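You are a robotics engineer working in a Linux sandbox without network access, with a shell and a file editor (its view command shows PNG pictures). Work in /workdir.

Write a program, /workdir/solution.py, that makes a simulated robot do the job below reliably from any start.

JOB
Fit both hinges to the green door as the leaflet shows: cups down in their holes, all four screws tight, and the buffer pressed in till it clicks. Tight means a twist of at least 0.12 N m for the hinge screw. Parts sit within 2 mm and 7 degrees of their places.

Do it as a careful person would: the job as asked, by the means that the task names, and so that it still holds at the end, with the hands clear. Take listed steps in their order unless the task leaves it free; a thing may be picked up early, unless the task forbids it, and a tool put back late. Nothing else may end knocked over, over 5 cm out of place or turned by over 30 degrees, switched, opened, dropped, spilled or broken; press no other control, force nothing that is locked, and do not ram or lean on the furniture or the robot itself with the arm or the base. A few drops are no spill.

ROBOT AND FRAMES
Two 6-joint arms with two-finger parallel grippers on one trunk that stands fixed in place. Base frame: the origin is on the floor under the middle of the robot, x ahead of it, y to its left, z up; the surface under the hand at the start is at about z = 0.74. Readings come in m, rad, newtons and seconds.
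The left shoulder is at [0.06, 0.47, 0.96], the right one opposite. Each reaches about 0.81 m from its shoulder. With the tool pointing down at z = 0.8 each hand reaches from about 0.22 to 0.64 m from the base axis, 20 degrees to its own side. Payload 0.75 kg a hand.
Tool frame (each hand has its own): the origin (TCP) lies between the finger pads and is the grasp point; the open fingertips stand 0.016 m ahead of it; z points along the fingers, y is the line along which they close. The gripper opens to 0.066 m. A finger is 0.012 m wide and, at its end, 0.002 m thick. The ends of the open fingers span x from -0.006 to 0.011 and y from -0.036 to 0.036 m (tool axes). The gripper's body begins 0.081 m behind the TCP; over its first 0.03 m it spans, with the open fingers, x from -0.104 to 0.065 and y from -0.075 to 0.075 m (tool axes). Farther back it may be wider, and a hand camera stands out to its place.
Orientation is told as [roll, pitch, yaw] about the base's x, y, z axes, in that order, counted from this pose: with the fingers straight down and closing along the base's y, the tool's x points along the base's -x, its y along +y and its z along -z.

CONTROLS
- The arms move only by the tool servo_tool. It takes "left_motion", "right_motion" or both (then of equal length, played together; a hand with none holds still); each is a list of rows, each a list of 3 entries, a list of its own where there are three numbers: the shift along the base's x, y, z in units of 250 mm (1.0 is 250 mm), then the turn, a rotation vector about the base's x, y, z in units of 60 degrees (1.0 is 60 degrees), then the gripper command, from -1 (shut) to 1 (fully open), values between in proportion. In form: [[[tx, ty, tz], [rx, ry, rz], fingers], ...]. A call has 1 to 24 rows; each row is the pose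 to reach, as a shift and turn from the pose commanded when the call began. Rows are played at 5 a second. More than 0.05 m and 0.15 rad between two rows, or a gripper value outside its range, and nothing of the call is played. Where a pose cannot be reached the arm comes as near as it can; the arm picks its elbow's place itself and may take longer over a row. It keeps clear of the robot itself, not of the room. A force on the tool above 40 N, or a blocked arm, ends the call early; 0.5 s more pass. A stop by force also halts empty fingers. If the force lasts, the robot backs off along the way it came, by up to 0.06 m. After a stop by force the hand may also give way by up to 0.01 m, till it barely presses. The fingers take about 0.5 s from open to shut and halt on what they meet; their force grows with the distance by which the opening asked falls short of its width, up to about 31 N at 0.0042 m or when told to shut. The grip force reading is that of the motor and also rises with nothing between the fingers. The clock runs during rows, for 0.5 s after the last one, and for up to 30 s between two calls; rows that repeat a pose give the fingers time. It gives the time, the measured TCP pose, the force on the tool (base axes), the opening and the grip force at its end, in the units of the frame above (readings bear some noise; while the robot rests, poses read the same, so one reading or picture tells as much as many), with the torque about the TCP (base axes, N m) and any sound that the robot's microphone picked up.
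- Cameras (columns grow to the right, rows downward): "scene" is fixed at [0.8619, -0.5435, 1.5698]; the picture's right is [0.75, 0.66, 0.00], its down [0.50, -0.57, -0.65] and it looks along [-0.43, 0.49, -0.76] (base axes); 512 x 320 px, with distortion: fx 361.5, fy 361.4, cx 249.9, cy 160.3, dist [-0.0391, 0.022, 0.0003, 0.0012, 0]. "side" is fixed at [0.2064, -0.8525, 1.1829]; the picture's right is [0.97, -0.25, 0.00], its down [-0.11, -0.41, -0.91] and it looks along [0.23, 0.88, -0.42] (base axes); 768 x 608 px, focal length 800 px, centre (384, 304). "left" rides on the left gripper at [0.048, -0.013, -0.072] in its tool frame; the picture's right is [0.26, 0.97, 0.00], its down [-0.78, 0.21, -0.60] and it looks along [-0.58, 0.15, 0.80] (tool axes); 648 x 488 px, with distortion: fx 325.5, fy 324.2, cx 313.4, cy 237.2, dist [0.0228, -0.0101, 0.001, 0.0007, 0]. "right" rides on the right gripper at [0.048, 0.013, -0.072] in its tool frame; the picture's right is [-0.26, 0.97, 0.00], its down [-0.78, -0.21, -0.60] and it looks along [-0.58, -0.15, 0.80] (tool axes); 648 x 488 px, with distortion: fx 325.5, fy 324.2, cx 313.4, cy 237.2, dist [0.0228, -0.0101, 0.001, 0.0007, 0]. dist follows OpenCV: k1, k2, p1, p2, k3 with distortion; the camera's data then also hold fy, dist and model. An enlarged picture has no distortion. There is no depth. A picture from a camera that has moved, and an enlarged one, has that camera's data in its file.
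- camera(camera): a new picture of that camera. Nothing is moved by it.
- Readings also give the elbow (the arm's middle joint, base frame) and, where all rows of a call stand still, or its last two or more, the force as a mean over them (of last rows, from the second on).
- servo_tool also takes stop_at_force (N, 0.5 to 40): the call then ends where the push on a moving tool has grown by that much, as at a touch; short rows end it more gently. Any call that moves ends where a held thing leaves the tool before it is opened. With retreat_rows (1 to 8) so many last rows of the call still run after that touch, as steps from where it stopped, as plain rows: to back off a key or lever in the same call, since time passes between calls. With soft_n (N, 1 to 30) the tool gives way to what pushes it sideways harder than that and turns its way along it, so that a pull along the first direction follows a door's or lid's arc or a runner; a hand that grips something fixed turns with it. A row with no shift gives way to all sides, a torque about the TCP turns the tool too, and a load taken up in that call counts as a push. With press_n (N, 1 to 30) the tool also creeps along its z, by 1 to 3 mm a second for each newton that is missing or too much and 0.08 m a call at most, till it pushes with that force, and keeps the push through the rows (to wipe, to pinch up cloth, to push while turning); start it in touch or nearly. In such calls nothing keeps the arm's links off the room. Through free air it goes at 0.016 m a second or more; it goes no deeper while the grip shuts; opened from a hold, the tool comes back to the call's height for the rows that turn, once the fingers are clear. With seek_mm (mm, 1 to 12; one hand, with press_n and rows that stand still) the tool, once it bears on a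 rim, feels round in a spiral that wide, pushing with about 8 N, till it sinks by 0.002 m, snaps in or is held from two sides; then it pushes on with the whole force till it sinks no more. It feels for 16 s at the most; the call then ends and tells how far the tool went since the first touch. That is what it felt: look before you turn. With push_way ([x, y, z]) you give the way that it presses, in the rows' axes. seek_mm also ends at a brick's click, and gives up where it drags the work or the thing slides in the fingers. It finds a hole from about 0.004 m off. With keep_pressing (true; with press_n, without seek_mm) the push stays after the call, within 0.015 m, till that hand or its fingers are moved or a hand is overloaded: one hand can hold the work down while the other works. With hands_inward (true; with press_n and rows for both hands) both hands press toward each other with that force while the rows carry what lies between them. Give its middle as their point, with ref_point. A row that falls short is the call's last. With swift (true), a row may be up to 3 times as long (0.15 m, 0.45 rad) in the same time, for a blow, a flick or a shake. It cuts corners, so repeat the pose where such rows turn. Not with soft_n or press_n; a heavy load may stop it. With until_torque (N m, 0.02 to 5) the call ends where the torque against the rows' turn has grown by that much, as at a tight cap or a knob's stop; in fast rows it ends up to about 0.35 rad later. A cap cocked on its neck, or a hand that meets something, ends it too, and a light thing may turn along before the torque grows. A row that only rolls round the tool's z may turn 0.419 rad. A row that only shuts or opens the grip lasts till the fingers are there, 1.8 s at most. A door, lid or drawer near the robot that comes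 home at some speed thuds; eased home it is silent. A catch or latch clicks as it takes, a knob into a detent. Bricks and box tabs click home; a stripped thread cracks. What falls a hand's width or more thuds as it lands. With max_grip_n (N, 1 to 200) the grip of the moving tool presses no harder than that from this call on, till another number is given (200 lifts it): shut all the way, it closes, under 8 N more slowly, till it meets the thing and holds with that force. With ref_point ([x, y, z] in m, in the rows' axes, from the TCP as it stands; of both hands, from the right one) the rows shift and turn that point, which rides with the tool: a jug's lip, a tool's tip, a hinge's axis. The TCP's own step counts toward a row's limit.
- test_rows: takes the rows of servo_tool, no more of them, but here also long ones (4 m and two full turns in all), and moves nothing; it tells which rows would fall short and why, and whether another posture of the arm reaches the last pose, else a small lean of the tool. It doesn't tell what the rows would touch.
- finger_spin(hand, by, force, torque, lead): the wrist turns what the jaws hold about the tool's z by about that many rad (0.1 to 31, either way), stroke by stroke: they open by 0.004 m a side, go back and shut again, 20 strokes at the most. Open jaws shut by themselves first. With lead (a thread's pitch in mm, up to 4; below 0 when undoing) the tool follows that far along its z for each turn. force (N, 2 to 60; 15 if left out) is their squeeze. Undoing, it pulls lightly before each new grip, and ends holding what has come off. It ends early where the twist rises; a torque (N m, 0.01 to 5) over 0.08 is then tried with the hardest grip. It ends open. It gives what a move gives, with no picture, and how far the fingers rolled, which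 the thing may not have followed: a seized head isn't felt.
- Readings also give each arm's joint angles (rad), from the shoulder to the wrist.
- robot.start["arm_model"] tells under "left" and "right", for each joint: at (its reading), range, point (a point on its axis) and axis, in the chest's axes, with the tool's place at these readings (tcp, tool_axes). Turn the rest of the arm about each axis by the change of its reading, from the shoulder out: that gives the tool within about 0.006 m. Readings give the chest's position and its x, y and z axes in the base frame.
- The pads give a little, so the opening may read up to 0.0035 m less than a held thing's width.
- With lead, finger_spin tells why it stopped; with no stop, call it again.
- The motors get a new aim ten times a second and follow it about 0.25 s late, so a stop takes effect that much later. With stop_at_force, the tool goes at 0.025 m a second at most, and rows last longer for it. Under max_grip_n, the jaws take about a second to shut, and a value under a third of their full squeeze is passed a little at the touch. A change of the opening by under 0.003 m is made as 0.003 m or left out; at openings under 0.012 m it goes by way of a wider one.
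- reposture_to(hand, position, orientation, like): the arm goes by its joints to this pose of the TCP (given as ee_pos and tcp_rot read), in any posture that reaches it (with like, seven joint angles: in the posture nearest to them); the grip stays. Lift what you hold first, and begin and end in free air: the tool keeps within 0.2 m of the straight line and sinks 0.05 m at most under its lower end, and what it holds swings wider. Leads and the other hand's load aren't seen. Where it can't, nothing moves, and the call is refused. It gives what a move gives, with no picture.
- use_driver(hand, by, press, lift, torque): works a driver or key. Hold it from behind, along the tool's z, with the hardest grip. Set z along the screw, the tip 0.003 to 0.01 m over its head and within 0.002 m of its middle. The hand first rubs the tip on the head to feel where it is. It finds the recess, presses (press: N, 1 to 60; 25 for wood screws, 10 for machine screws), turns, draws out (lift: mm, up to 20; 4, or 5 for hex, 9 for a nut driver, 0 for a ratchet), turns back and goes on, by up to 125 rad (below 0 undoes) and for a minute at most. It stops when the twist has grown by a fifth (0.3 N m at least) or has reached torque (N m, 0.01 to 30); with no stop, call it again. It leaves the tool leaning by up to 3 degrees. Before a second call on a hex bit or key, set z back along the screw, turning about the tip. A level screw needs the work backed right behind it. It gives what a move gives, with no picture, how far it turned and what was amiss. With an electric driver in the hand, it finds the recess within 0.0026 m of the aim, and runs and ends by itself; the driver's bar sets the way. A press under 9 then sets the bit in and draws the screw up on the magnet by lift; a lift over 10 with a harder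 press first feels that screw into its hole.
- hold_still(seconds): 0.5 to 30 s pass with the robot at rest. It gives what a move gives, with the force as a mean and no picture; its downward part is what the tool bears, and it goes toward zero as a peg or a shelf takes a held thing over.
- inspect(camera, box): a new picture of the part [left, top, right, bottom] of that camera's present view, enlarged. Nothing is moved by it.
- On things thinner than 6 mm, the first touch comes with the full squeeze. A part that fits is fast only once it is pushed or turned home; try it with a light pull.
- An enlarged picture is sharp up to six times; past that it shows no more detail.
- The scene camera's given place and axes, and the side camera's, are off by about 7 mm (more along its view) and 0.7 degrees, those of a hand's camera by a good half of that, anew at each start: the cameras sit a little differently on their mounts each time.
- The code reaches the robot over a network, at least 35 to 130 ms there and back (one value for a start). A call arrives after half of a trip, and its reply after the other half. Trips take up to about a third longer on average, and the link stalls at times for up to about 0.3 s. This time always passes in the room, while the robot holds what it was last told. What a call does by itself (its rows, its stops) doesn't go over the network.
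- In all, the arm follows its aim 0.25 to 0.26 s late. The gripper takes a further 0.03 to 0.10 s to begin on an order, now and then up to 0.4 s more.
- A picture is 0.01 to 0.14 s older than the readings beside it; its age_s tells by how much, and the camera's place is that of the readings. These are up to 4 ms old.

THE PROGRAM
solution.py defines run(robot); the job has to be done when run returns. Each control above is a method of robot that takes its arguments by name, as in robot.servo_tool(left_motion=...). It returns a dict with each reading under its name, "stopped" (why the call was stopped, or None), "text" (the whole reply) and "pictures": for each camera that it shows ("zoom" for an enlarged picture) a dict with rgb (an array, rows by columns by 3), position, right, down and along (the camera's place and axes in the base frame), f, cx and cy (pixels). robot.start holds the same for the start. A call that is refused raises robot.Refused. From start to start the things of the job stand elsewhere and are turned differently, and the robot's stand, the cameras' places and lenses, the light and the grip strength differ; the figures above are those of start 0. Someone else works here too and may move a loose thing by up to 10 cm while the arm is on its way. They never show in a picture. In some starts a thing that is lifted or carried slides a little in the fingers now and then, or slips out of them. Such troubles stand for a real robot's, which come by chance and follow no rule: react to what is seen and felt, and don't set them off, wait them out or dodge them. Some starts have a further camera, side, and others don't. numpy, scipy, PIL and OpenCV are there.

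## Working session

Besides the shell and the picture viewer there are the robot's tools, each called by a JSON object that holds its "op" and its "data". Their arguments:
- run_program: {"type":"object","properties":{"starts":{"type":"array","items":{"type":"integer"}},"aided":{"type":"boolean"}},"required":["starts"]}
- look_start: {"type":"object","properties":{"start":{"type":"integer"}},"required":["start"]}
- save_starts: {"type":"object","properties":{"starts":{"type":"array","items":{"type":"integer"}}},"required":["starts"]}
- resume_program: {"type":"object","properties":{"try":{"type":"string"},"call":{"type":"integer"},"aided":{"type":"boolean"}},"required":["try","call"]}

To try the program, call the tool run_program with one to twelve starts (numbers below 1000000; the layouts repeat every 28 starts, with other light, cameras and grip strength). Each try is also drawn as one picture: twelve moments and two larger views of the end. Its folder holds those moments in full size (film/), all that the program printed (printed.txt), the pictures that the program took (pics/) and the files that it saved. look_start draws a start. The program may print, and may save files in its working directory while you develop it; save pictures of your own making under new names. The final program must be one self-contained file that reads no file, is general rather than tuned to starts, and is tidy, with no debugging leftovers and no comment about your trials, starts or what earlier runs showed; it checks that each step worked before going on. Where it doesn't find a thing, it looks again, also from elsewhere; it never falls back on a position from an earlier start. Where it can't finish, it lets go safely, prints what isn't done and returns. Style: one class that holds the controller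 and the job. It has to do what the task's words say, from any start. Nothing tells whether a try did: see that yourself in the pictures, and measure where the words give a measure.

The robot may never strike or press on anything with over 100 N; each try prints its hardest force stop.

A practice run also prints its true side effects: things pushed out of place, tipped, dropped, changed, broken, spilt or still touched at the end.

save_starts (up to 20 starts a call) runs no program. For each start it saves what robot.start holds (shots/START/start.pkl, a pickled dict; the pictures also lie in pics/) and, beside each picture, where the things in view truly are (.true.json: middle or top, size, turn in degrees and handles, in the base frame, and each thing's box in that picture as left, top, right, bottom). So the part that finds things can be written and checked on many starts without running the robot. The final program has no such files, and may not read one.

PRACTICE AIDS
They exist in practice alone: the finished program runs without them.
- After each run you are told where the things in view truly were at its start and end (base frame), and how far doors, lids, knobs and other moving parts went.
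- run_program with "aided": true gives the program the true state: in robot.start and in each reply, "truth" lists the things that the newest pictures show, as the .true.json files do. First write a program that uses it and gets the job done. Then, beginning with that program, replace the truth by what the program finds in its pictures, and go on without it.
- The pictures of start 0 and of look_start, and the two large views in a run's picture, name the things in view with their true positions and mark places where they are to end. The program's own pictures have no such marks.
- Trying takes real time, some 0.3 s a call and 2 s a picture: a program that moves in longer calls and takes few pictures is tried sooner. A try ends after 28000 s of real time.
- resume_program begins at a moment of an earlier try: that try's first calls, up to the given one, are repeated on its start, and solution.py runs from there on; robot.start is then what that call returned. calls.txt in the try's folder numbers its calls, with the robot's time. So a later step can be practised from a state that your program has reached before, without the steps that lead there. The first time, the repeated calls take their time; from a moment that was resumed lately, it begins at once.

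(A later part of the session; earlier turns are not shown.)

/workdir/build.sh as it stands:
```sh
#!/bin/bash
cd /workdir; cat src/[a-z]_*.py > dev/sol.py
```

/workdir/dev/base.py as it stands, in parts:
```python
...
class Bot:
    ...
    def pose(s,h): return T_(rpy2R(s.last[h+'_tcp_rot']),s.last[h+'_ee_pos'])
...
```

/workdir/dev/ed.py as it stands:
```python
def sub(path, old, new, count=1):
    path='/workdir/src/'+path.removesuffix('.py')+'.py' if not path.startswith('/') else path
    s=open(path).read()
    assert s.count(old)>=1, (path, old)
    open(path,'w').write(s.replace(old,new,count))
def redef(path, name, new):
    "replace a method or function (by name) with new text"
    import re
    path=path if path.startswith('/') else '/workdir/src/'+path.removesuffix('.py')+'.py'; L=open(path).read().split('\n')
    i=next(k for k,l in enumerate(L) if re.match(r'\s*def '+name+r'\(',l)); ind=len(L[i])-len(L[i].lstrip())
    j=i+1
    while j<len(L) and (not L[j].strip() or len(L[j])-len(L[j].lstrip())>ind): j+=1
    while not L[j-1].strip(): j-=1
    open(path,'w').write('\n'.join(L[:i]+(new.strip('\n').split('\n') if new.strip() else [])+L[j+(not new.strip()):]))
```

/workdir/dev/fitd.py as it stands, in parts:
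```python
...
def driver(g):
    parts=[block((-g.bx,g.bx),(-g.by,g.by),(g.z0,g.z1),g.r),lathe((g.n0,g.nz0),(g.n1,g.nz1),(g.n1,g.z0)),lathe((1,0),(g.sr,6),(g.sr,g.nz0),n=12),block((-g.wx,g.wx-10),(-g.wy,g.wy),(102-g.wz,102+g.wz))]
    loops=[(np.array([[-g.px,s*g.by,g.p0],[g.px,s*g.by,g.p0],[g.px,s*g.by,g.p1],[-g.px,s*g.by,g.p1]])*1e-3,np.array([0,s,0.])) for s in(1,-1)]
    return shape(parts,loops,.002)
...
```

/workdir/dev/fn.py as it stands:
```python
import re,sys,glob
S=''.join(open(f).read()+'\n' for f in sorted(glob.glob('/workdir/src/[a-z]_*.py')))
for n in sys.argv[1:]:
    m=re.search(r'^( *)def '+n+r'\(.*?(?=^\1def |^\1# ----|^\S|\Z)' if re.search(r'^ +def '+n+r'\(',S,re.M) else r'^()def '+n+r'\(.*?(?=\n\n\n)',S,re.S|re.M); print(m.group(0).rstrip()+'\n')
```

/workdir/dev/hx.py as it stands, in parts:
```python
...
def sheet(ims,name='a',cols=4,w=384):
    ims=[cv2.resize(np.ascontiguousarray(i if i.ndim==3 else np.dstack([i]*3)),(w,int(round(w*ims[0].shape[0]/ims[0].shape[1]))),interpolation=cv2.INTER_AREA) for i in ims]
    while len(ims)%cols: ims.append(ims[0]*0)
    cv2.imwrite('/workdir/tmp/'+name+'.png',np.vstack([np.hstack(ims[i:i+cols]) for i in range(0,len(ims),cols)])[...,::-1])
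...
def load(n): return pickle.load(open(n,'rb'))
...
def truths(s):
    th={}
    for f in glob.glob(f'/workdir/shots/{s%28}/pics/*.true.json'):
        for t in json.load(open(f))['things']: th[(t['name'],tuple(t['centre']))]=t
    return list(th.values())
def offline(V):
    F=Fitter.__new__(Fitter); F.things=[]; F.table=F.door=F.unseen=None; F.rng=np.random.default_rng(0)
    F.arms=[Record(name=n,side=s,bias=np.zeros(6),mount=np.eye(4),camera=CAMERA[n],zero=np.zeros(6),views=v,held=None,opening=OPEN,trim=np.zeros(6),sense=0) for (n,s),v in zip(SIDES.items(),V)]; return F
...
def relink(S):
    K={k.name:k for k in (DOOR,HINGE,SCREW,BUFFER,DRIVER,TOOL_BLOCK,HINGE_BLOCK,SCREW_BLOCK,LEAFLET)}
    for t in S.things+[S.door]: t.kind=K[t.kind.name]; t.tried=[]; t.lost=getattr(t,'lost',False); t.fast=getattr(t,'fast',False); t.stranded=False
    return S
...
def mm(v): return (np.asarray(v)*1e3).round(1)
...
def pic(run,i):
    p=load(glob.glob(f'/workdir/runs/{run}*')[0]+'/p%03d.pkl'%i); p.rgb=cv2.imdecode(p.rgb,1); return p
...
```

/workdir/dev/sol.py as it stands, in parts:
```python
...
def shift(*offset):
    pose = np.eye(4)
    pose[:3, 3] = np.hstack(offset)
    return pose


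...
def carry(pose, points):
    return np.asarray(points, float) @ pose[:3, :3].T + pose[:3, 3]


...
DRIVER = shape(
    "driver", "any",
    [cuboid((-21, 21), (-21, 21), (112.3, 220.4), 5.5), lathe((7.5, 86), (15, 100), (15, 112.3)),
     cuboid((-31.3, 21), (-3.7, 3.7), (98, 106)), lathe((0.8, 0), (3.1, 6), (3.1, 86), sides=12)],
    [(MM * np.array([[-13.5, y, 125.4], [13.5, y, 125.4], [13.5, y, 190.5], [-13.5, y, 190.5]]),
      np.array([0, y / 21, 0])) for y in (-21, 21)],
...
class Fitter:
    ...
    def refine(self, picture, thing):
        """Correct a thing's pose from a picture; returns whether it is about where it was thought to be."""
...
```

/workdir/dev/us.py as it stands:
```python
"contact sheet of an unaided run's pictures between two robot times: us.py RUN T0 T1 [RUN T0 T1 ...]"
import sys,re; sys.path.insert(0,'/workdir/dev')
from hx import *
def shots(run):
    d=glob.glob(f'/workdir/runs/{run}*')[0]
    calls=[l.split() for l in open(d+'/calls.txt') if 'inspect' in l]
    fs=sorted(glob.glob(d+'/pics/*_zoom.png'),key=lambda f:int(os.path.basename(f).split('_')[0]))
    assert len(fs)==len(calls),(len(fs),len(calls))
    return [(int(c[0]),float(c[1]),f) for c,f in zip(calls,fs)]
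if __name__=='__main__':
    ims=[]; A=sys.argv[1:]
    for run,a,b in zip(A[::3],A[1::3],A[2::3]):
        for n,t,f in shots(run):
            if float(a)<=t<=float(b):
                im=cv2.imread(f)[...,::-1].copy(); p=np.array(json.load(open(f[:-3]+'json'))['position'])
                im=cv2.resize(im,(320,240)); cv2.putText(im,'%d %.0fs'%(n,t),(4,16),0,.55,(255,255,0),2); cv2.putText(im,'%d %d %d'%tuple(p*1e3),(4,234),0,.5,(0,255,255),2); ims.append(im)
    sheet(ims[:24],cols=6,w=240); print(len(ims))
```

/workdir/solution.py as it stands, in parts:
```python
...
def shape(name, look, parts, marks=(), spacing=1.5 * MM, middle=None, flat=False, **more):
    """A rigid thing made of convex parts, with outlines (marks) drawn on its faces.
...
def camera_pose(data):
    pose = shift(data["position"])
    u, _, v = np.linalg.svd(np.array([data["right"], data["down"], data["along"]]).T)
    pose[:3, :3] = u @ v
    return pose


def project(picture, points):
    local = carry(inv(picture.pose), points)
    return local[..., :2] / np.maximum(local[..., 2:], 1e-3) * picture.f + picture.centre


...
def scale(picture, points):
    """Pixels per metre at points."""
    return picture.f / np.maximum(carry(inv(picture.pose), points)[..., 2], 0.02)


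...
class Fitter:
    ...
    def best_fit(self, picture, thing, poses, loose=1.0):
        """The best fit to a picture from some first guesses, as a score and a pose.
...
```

View /workdir/tmp/a.png

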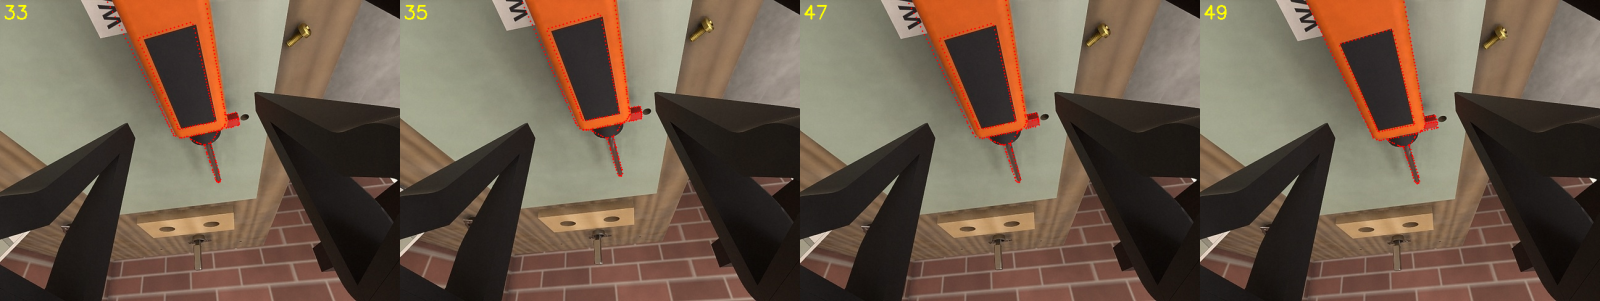

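```bash
cd /workdir; python dev/fn.py best_fit; grep -n "PLAIN\|RED_END" solution.py; sed -n "$(grep -n 'RED_END' solution.py | tail -1 | cut -d: -f1 | awk '{print $1-14","$1+10}')p" solution.py; cd dev; python - <<'EOF'
from hx import *
S=relink(load('/workdir/runs/081_start1096/state.pkl'))
F=offline([[],[]]); F.things,F.door,F.driver,F.block,F.drawn,F.table=S.things,S.door,S.driver,S.block,np.zeros(3),S.table
for i in (33,35,37,47,49):
    p=pic('081_start1096',i); T=p.over[-1][1]; F.driver.pose=T
    print(i,'%.2f'%F.best_fit(p,F.driver,[T])[0])
EOF
```

```text
    def best_fit(self, picture, thing, poses, loose=1.0):
        """The best fit to a picture from some first guesses, as a score and a pose.

        A usual way of resting is preferred, and a pose that floats or sinks counts for less.
        """
        kind = thing.kind
        windows = np.array([3, 2, 1.3, 0.8, 0.6]) * kind.reach

        def fits(poses, tilt, height):
            doubt = np.r_[tilt, tilt, 0.15, 0.005, 0.005, height] * loose
            return [self.follow_edges(picture, thing, kind if loose > 1 else shaded(kind), pose, doubt, windows)
                    for pose in poses]

        def merit(fit):
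            score = fit.score * min(fit.share / (0.35 if loose > 1 else 0.1), 1)
            if kind is HINGE and loose > 1:               # its flange alone fits any straight edge
                score = min(score, fit.evenness + 0.1)
            return score - np.clip(25 * (abs(self.gap(kind, fit.pose)) - 0.002), 0, 0.3)

        def rested(poses):
            poses = [at_rest(kind, pose) for pose in poses]
            return [self.ground(picture, kind, pose) for pose in poses if pose is not None]

        free = sorted(fits(poses, 0.05, 0.003), key=merit)[-3:]
        seated = fits(rested(poses + [fit.pose for fit in free]), 0.003, 0.0007)
        for _ in range(3 * (kind is HINGE and loose > 1)):
            best = max(free, key=merit).pose
            pivot = shift(best[:3, 3])
            free += fits([self.ground(picture, kind, pivot @ rz(a) @ ry(0.13) @ rz(-a) @ inv(pivot) @ best)
                          for a in circle(6)], 0.05, 0.002)
        return max([(merit(fit), fit.pose) for fit in seated] + [(merit(fit) - 0.08, fit.pose) for fit in free],
                   key=lambda result: result[0])

513:PLAIN = MM * np.array([[x, y, z] for x in (-21.5, 21.5) for y in (-8, 8) for z in (135, 158, 180)])   # orange faces
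514:RED_END = MM * np.array([[-31.8, 0, 102]] + [[x, y, 102] for x in (-29, -25) for y in (-4.2, 4.2)])  # of its bar
903:    return max(rolled(pose, range(0, 360, 90)), key=lambda pose: redness(pose, carry(pose, np.r_[PLAIN, RED_END]))
904:               - redness(pose, carry(pose @ rz(90 * DEG), PLAIN)))
def is_orange(picture, pose):
    """One if the driver's handle at this pose would cover mostly orange pixels, else less."""
    pixels = project(picture, carry(pose, HANDLE))
    seen = sample(unhindered(picture), pixels)
    return min(2 * seen @ sample(coloured(picture, "orange"), pixels) / max(seen.sum(), 6), 1)


def best_roll(picture, pose):
    """The driver's pose, rolled by quarter turns till its plain faces and its bar's end are reddish, its pads not."""
    def redness(pose, points):
        pixels = project(picture, points)
        shown = sample(unhindered(picture), pixels) * ~hidden(points, picture.pose[:3, 3], solids(DRIVER, pose))
        return shown @ np.sign(picture.tint[0] - 0.35 - sample(tones(picture), pixels)[:, 0])

    return max(rolled(pose, range(0, 360, 90)), key=lambda pose: redness(pose, carry(pose, np.r_[PLAIN, RED_END]))
               - redness(pose, carry(pose @ rz(90 * DEG), PLAIN)))


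def table_tint(pictures, sides):
    """The table's colour, seen beside the door."""
    bare = np.array([[x, y * side, TABLE] for side in sides
                     for x in np.arange(0.4, 0.7, 0.01) for y in np.arange(0.3, 0.55, 0.01)])
    return np.median(np.vstack([sample(tones(p), project(p, bare))[sample(unhindered(p), project(p, bare)) > 0.99]
                                for p in pictures]), 0)

33 0.40
35 0.39
37 0.38
47 0.41
49 0.51
```

```bash
cd /workdir; f=$(basename $(grep -l "def refine" src/*.py) .py); python - <<EOF
import sys; sys.path.insert(0,'/workdir/dev')
from ed import sub
sub('$f','''        if score > kind.least:
            thing.pose = pose
        return score > kind.least
''','''        pad_up = kind is DRIVER and abs(thing.pose[2, 1]) > 0.9           # its edges then show weakly from close by
        found = score > kind.least - 0.1 * pad_up
        if found:
            thing.pose = pose
        return found
''')
EOF
./build.sh; cd dev; python - <<'EOF'
from hx import *
S=relink(load('/workdir/runs/081_start1096/state.pkl'))
F=offline([[],[]]); F.things,F.door,F.driver,F.block,F.drawn,F.table=S.things,S.door,S.driver,S.block,np.zeros(3),S.table
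for i in (33,35,37,41,45,47,49):
    p=pic('081_start1096',i); F.driver.pose=p.over[-1][1]
    r=F.refine(p,F.driver); T=F.driver.pose
    print(i,r,mm(carry(T,DRIVER.middle)),T[:3,2].round(3))
p=pic('081_start1096',33)
for d in ((.04,0,0),(0,.04,0),(-.03,0,0)):
    F.driver.pose=shift(*d)@p.over[-1][1]; print('misplaced',d,F.refine(p,F.driver),mm(carry(F.driver.pose,DRIVER.middle)))
EOF
cd ..; cp dev/sol.py solution.py; cp dev/sol.py versions/v7.py; awk 'length>120' solution.py; python -c "import solution"; diff solution.py versions/v6.py
```

```text
33 True [438.  -60.4 777.4] [ 0.07 -1.    0.  ]
35 True [437.9 -60.4 777.4] [ 0.07 -1.    0.  ]
37 True [437.8 -60.5 777.3] [ 0.07 -1.    0.  ]
41 True [437.8 -60.2 777.4] [ 0.07 -1.    0.  ]
45 True [438.  -60.3 777.4] [ 0.07 -1.    0.  ]
47 True [438.  -60.5 777.2] [ 0.07 -1.    0.  ]
49 True [437.9 -60.5 777.6] [ 0.07 -1.    0.  ]
misplaced (0.04, 0, 0) False [479.5 -62.2 778.1]
misplaced (0, 0.04, 0) False [439.5 -22.2 778.1]
misplaced (-0.03, 0, 0) False [409.5 -62.2 778.1]
1464,1466c1464
<         pad_up = kind is DRIVER and abs(thing.pose[2, 1]) > 0.9           # its edges then show weakly from close by
<         found = score > kind.least - 0.1 * pad_up
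<         if found:
---
>         if score > kind.least:
1468c1466
<         return found
---
>         return score > kind.least
2505,2507c2503,2504
<         """Put the driver back into its block: as it stood, or turned if no grip leads to that."""
<         turns = range(0, 360, 15) if self.driver.stranded else both_ways(0, 6, 12, 18)
<         arm, pose = self.bring(self.driver, lambda: rolled(self.block.pose, turns), DRAW)
---
>         """Put the driver back into its block."""
>         arm, pose = self.bring(self.driver, lambda: rolled(self.block.pose, both_ways(0, 6, 12, 18)), DRAW)
```

{"op": "run_program", "data": {"starts": [1104,1105,1106,1107]}}

```text
start 1104: the program ran to its end; ended at 1304 s after 586 calls; force stops 0; side effects: none; picture: runs/082_start1104/film.png
truly, at the start (base frame, m): concealed hinge middle [0.365, 0.311, 0.783], turned 106.0 degrees; concealed hinge middle [0.763, 0.41, 0.783], turned -100.0 degrees; hinge screw middle [0.445, -0.336, 0.744], turned 180.0 degrees; hinge screw middle [0.324, -0.239, 0.744], turned -169.0 degrees; hinge screw middle [0.587, -0.297, 0.744], turned 96.0 degrees; hinge screw middle [0.374, -0.175, 0.744], turned -175.0 degrees; door buffer middle [0.56, -0.214, 0.748], turned 148.0 degrees; screw block middle [0.445, -0.25, 0.749], turned -90.0 degrees; wall unit door middle [0.505, 0.05, 0.749], turned -90.0 degrees; cross screwdriver middle [0.694, -0.317, 0.841], turned -111.0 degrees; electric cross screwdriver middle [0.723, -0.239, 0.899], turned -111.0 degrees; way bar (green end pushed in: it drives in; red: o middle [0.719, -0.237, 0.848], slid to 0.005 (shut -0.005, open 0.005)
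truly, at the end (base frame, m): concealed hinge middle [0.617, -0.065, 0.789], turned -90.0 degrees; concealed hinge middle [0.618, 0.165, 0.789], turned -92.0 degrees; hinge screw middle [0.605, -0.041, 0.755], turned 104.0 degrees; hinge screw middle [0.606, 0.189, 0.755], turned 42.0 degrees; hinge screw middle [0.605, -0.089, 0.755], turned 96.0 degrees; hinge screw middle [0.606, 0.141, 0.755], turned 59.0 degrees; door buffer middle [0.402, 0.05, 0.758], turned -175.0 degrees; hinge block middle [0.515, 0.36, 0.749], turned -90.0 degrees; screw block middle [0.445, -0.25, 0.749], turned -90.0 degrees
truly, parts that move: way bar (green end pushed in: it drives in; red: o slides from -5 (shut) to 5 (open) mm: 5 at the start, 5 to 5 on the way, 5 at the end; electric cross screwdriver shaft turns from 0 (shut) to 360 (open) degrees: -0 at the start, -7989 to -0 on the way, -7988.3 at the end
0 s: find the parts and the tools
243 s: fit hinge 1
358 s: fit hinge 2
434 s: set screw 3
549 s: set screw 1
667 s: set screw 4
782 s: set screw 2
848 s: tighten screw 1
936 s: tighten screw 2
968 s: tighten screw 3
1056 s: tighten screw 4
1090 s: put the driver back
1163 s: set the buffer
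1262 s: press the buffer in
The hinges, their screws and the buffer are fitted.

start 1105: the program ran to its end; ended at 1531 s after 682 calls; force stops 0; side effects: none; picture: runs/082_start1105/film.png
truly, at the start (base frame, m): concealed hinge middle [0.628, 0.43, 0.783], turned 177.0 degrees; concealed hinge middle [0.382, 0.347, 0.763], turned 64.0 degrees; hinge screw middle [0.587, -0.363, 0.744], turned -77.0 degrees; hinge screw middle [0.344, -0.066, 0.744], turned 97.0 degrees; hinge screw middle [0.324, -0.154, 0.744], turned -135.0 degrees; hinge screw middle [0.562, -0.257, 0.744], turned -42.0 degrees; door buffer middle [0.516, -0.365, 0.748], turned 103.0 degrees; wall unit door middle [0.505, 0.0, 0.749], turned -90.0 degrees; screw block middle [0.445, -0.3, 0.749], turned -90.0 degrees; electric cross screwdriver middle [0.724, -0.257, 0.899], turned -52.0 degrees; way bar (green end pushed in: it drives in; red: o middle [0.72, -0.26, 0.848], slid to 0.005 (shut -0.005, open 0.005); hinge block middle [0.552, 0.303, 0.749], turned -97.0 degrees; electric cross screwdriver shaft middle [0.725, -0.257, 0.795], turned to -0.0 degrees (shut 0.0, open 360.0); cross screwdriver middle [0.777, -0.322, 0.841], turned -52.0 degrees; tool block middle [0.751, -0.29, 0.775], turned -52.0 degrees
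truly, at the end (base frame, m): concealed hinge middle [0.616, 0.104, 0.789], turned -92.0 degrees; concealed hinge middle [0.615, -0.125, 0.789], turned -92.0 degrees; hinge screw middle [0.602, -0.101, 0.755], turned -94.0 degrees; hinge screw middle [0.604, 0.081, 0.755], turned 48.0 degrees; hinge screw middle [0.604, 0.129, 0.755], turned -169.0 degrees; hinge screw middle [0.601, -0.149, 0.755], turned 86.0 degrees; door buffer middle [0.4, -0.008, 0.758], turned -56.0 degrees; screw block middle [0.445, -0.3, 0.749], turned -90.0 degrees
truly, parts that move: way bar (green end pushed in: it drives in; red: o slides from -5 (shut) to 5 (open) mm: 5 at the start, 5 to 5 on the way, 5 at the end; electric cross screwdriver shaft turns from 0 (shut) to 360 (open) degrees: -0 at the start, -7825.7 to 0.8 on the way, -7825.7 at the end
0 s: find the parts and the tools
270 s: fit hinge 1
386 s: fit hinge 2
458 s: set screw 3
585 s: set screw 1
656 s: set screw 4
  trouble: the screw does not find its hole
803 s: set screw 4
864 s: set screw 2
  trouble: the screw left the fingers
982 s: see whether a screw is in its hole
1017 s: set screw 2
1127 s: tighten screw 1
1195 s: tighten screw 2
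1230 s: tighten screw 3
1320 s: tighten screw 4
1353 s: put the driver back
1430 s: set the buffer
1489 s: press the buffer in
The hinges, their screws and the buffer are fitted.

start 1106: the program ran to its end; ended at 1555 s after 671 calls; force stops 0; side effects: none; picture: runs/082_start1106/film.png
truly, at the start (base frame, m): concealed hinge middle [0.707, 0.359, 0.783], turned 108.0 degrees; concealed hinge middle [0.389, 0.484, 0.783], turned -155.0 degrees; hinge screw middle [0.352, 0.126, 0.744], turned 47.0 degrees; hinge screw middle [0.335, -0.057, 0.744], turned 162.0 degrees; hinge screw middle [0.334, -0.03, 0.744], turned -127.0 degrees; hinge screw middle [0.517, -0.33, 0.744], turned -124.0 degrees; door buffer middle [0.559, -0.234, 0.748], turned -170.0 degrees; screw block middle [0.445, -0.25, 0.749], turned -90.0 degrees; electric cross screwdriver middle [0.636, -0.243, 0.899], turned -80.0 degrees; way bar (green end pushed in: it drives in; red: o middle [0.631, -0.244, 0.848], slid to 0.005 (shut -0.005, open 0.005); wall unit door middle [0.505, 0.05, 0.749], turned -90.0 degrees; electric cross screwdriver shaft middle [0.636, -0.243, 0.795], turned to -0.0 degrees (shut 0.0, open 360.0); hinge block middle [0.515, 0.36, 0.749], turned -90.0 degrees; cross screwdriver middle [0.651, -0.325, 0.841], turned -80.0 degrees; tool block middle [0.644, -0.284, 0.775], turned -80.0 degrees
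truly, at the end (base frame, m): concealed hinge middle [0.623, -0.066, 0.789], turned -90.0 degrees; concealed hinge middle [0.622, 0.164, 0.789], turned -88.0 degrees; hinge screw middle [0.609, 0.139, 0.755], turned 69.0 degrees; hinge screw middle [0.611, -0.043, 0.755], turned 76.0 degrees; hinge screw middle [0.609, 0.187, 0.755], turned 61.0 degrees; hinge screw middle [0.611, -0.091, 0.755], turned 110.0 degrees; door buffer middle [0.407, 0.047, 0.758], turned -177.0 degrees; screw block middle [0.445, -0.25, 0.749], turned -90.0 degrees; hinge block middle [0.515, 0.36, 0.749], turned -90.0 degrees
truly, parts that move: way bar (green end pushed in: it drives in; red: o slides from -5 (shut) to 5 (open) mm: 5 at the start, 5 to 5 on the way, 5 at the end; electric cross screwdriver shaft turns from 0 (shut) to 360 (open) degrees: -0 at the start, -7991.7 to 1.2 on the way, -7991.4 at the end
0 s: find the parts and the tools
284 s: fit hinge 1
401 s: fit hinge 2
  trouble: the hinge left the fingers
444 s: fit hinge 2
547 s: set screw 3
656 s: set screw 1
774 s: set screw 4
890 s: set screw 2
  trouble: the screw does not find its hole
987 s: set screw 2
1043 s: tighten screw 1
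1116 s: tighten screw 2
1150 s: tighten screw 3
  trouble: the driver left the fingers
1208 s: tighten screw 3
1274 s: tighten screw 4
1306 s: put the driver back
1380 s: set the buffer
1516 s: press the buffer in
The hinges, their screws and the buffer are fitted.

start 1107: the program ran to its end; ended at 1672 s after 751 calls; force stops 0; side effects: none; picture: runs/082_start1107/film.png
truly, at the start (base frame, m): concealed hinge middle [0.375, 0.263, 0.763], turned 132.0 degrees; concealed hinge middle [0.605, 0.477, 0.783], turned 133.0 degrees; hinge screw middle [0.429, -0.433, 0.744], turned -141.0 degrees; hinge screw middle [0.349, -0.343, 0.744], turned -140.0 degrees; hinge screw middle [0.336, -0.288, 0.744], turned -59.0 degrees; hinge screw middle [0.449, -0.339, 0.744], turned 101.0 degrees; door buffer middle [0.482, -0.364, 0.748], turned 104.0 degrees; screw block middle [0.445, -0.25, 0.749], turned -90.0 degrees; electric cross screwdriver middle [0.709, -0.263, 0.899], turned -75.0 degrees; wall unit door middle [0.505, 0.05, 0.749], turned -90.0 degrees; cross screwdriver middle [0.732, -0.343, 0.841], turned -75.0 degrees; way bar (green end pushed in: it drives in; red: o middle [0.704, -0.264, 0.848], slid to 0.005 (shut -0.005, open 0.005); electric cross screwdriver shaft middle [0.709, -0.262, 0.795], turned to -0.0 degrees (shut 0.0, open 360.0)
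truly, at the end (base frame, m): concealed hinge middle [0.618, -0.063, 0.789], turned -90.0 degrees; concealed hinge middle [0.616, 0.166, 0.789], turned -89.0 degrees; hinge screw middle [0.605, -0.04, 0.755], turned 86.0 degrees; hinge screw middle [0.606, -0.088, 0.755], turned 90.0 degrees; hinge screw middle [0.604, 0.142, 0.755], turned -106.0 degrees; door buffer middle [0.402, 0.05, 0.758], turned -75.0 degrees; screw block middle [0.445, -0.25, 0.749], turned -90.0 degrees; hinge block middle [0.52, 0.371, 0.749], turned -65.0 degrees
truly, parts that move: way bar (green end pushed in: it drives in; red: o slides from -5 (shut) to 5 (open) mm: 5 at the start, 5 to 5 on the way, 5 at the end; electric cross screwdriver shaft turns from 0 (shut) to 360 (open) degrees: -0 at the start, -7928.6 to 0.4 on the way, -7928.6 at the end
0 s: find the parts and the tools
275 s: fit hinge 1
388 s: fit hinge 2
  trouble: the hinge does not sit right
519 s: fit hinge 2
641 s: set screw 3
  trouble: the screw does not find its hole
799 s: set screw 3
862 s: set screw 1
974 s: set screw 4
  trouble: the screw does not find its hole
1140 s: set screw 4
1205 s: set screw 2
1273 s: tighten screw 1
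1343 s: tighten screw 2
1374 s: tighten screw 3
1462 s: tighten screw 4
1496 s: put the driver back
1574 s: set the buffer
1633 s: press the buffer in
The hinges, their screws and the buffer are fitted.
```

```bash
cd /workdir/dev; python - <<'EOF'
from us import *
print([(t['name'],t['centre'],t['yaw']) for t in truths(1107) if t['name']=='hinge block'])
ims=[]
for run in ('082_start1104','082_start1105','082_start1106','082_start1107','079_start1096'):
    im=cv2.imread(f'/workdir/runs/{run}/film.png')[...,::-1]
    f=sorted(glob.glob(f'/workdir/runs/{run}/film/*'))[-1]
    im=cv2.imread(f)[...,::-1].copy(); cv2.putText(im,run,(6,22),0,.7,(255,255,0),2); ims.append(cv2.resize(im,(640,400)))
sheet(ims,name='ends',cols=3,w=640)
ims=[]
for run,t0,pt in (('082_start1107',1400,(.604,.166,.76)),('079_start1096',1180,(.605,.114,.76))):
    pt=np.array(pt); got=[]
    for n,t,f in shots(run):
        if t<t0: continue
        J=json.load(open(f[:-3]+'json')); p=Record(rgb=cv2.imread(f)[...,::-1].copy(),f=J['f'],centre=np.array([J['cx'],J['cy']]),pose=camera_pose(J))
        u=project(p,pt); h,w=p.rgb.shape[:2]; r=.06*scale(p,pt)
        if carry(inv(p.pose),pt)[2]<.03 or not(0<u[0]<w and 0<u[1]<h): continue
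        M=np.array([[150/r,0,150-u[0]*150/r],[0,150/r,150-u[1]*150/r]]); im=cv2.warpAffine(p.rgb,M,(300,300),flags=cv2.INTER_CUBIC)
        if im.mean()<45: continue
        cv2.putText(im,'%s %.0fs'%(run[-4:],t),(4,16),0,.55,(255,255,0),2); got.append(im)
    print(run,len(got)); got=got[-5:]; ims+=got+[np.zeros((300,300,3),np.uint8)]*(5-len(got))
sheet(ims,name='screws',cols=5,w=300)
EOF
cat ../runs/079_start1096/printed.txt | tail -9; cmp ../solution.py ../runs/082_start1104/solution.py && echo same
```

```text
[]
082_start1107 6
079_start1096 6
1040 s: set screw 2
1106 s: tighten screw 1
1184 s: tighten screw 2
1216 s: tighten screw 3
1310 s: tighten screw 4
1342 s: put the driver back
1424 s: set the buffer
1528 s: press the buffer in
The hinges, their screws and the buffer are fitted.
same
```

View /workdir/tmp/ends.png

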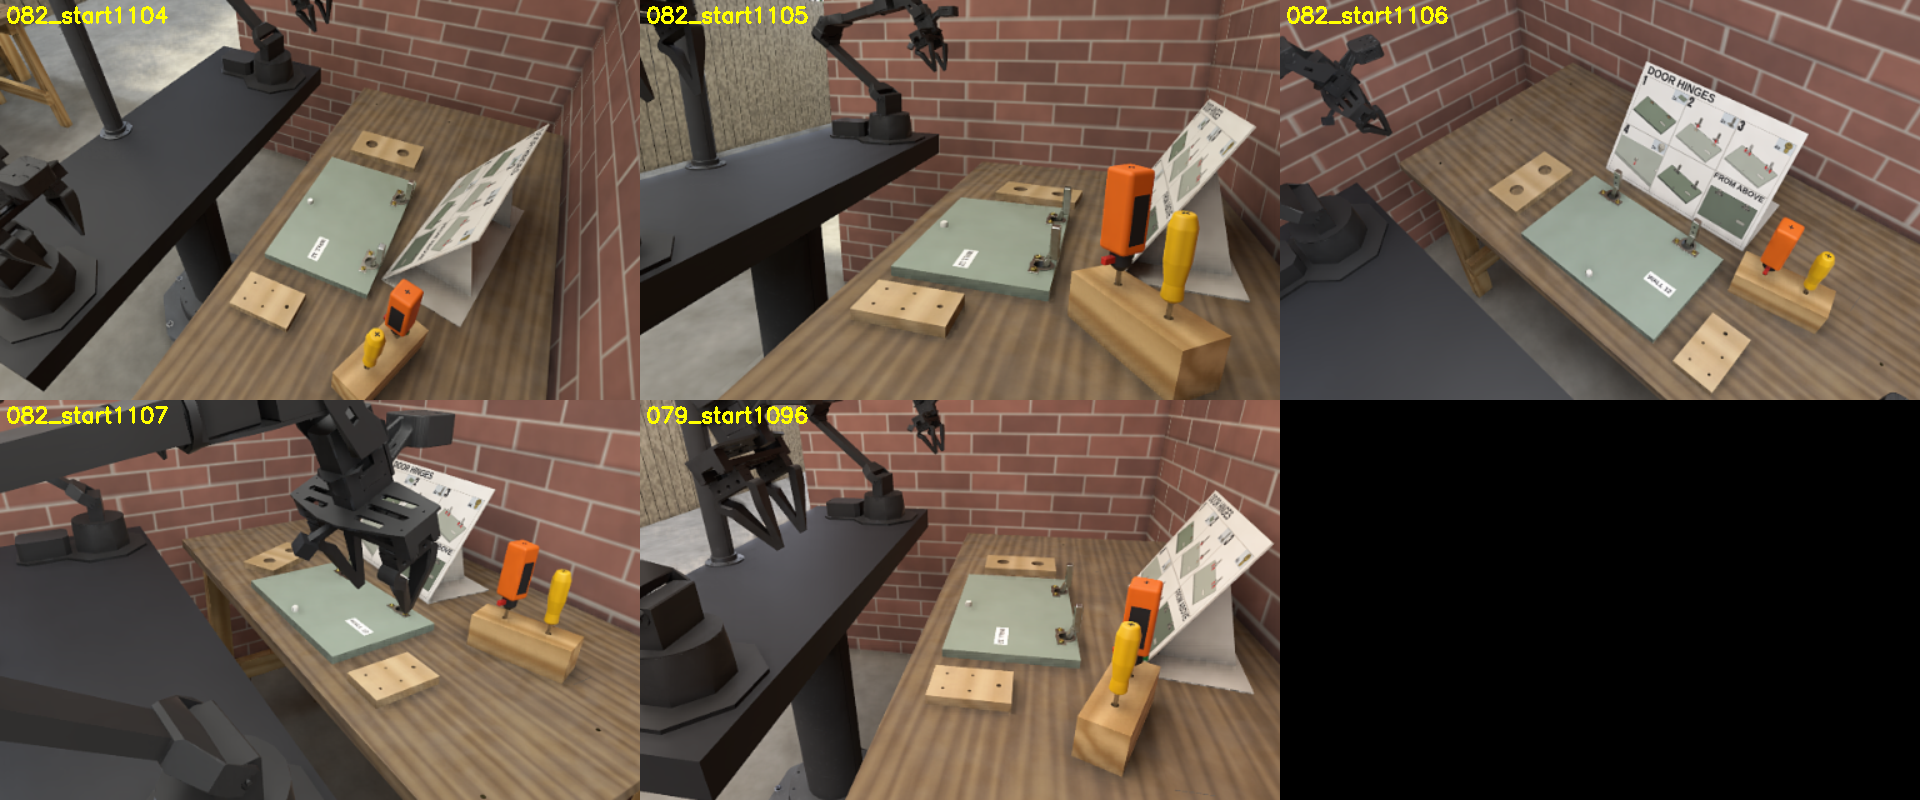

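View /workdir/tmp/screws.png

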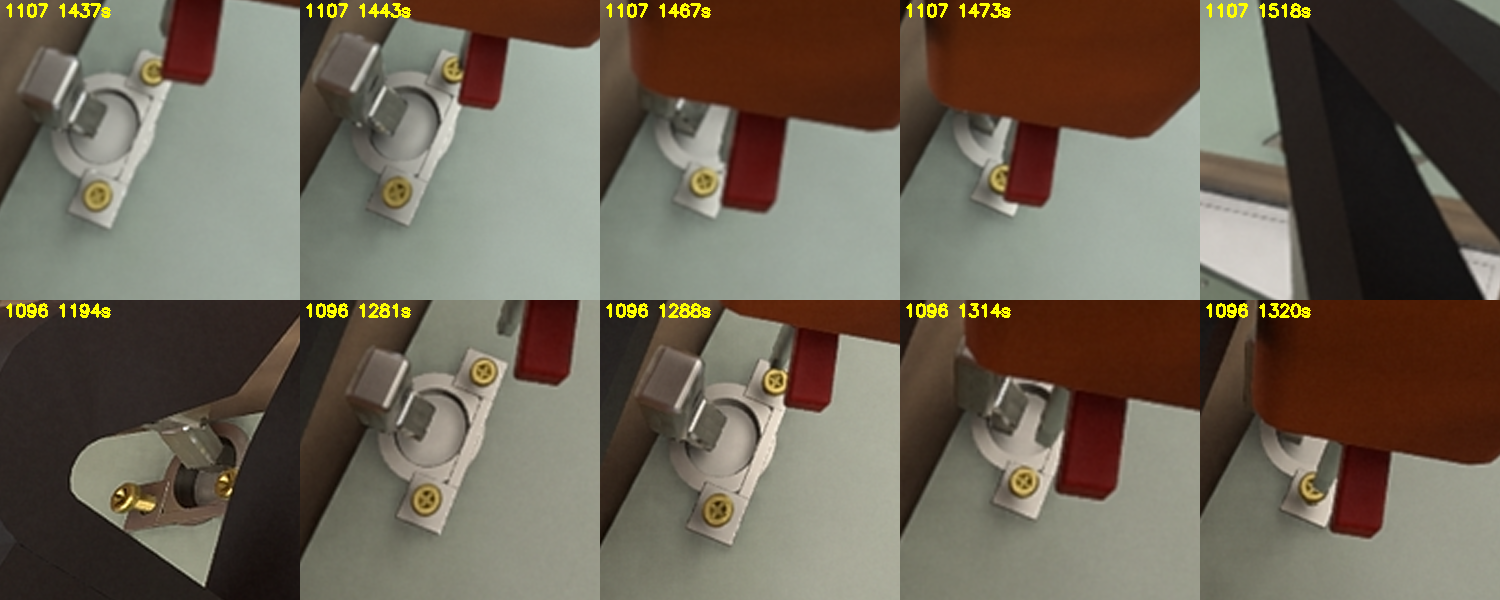

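```bash
cd /workdir/dev; python - <<'EOF'
from us import *
fs=sorted(glob.glob('/workdir/runs/082_start1107/film/*')); ims=[]
for f in fs:
    im=cv2.imread(f)[...,::-1]; im=cv2.resize(im,(640,400))[110:230,200:380]; im=cv2.resize(im,(360,240),interpolation=cv2.INTER_CUBIC)
    cv2.putText(im,os.path.basename(f),(4,16),0,.55,(255,255,0),2); ims.append(im)
sheet(ims,name='blk',cols=4,w=360)
EOF
cd ..; cmp solution.py versions/v7.py && echo final
```

```text
final
```

View /workdir/tmp/blk.png

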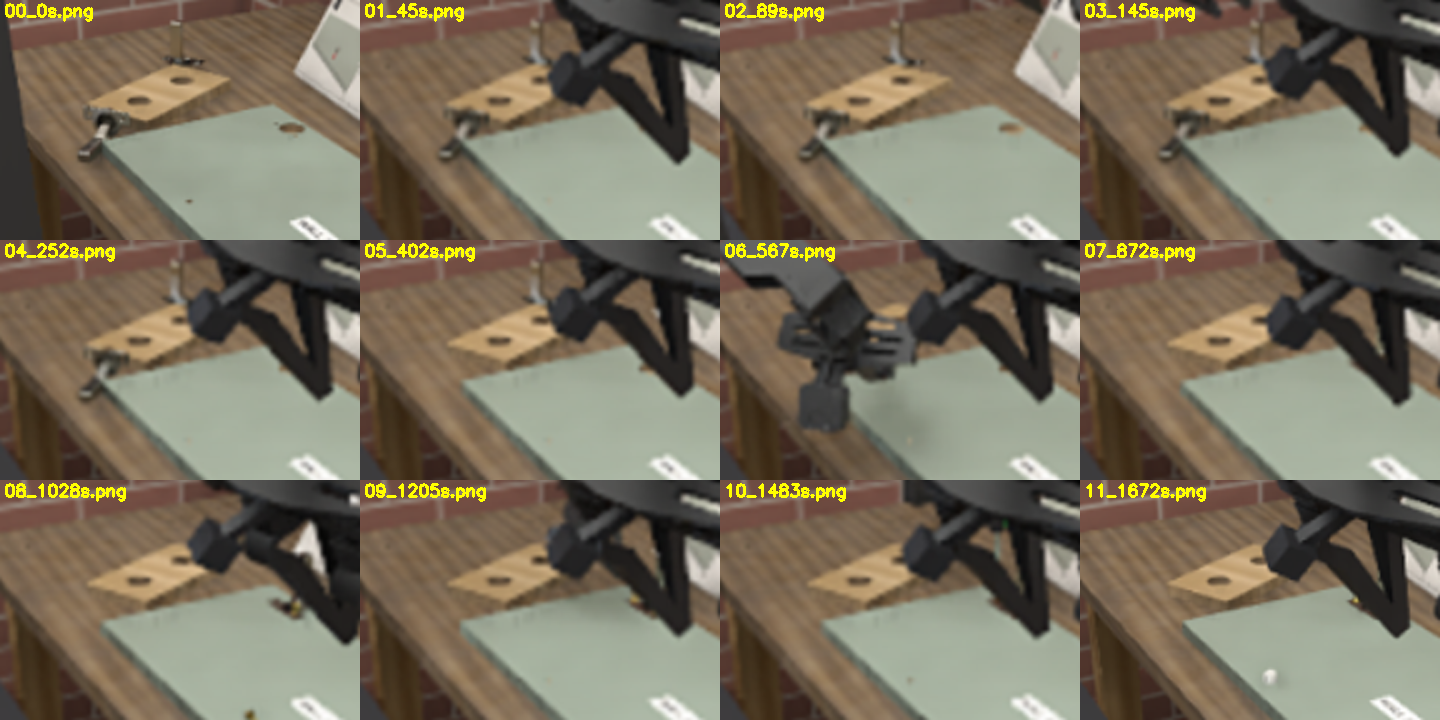

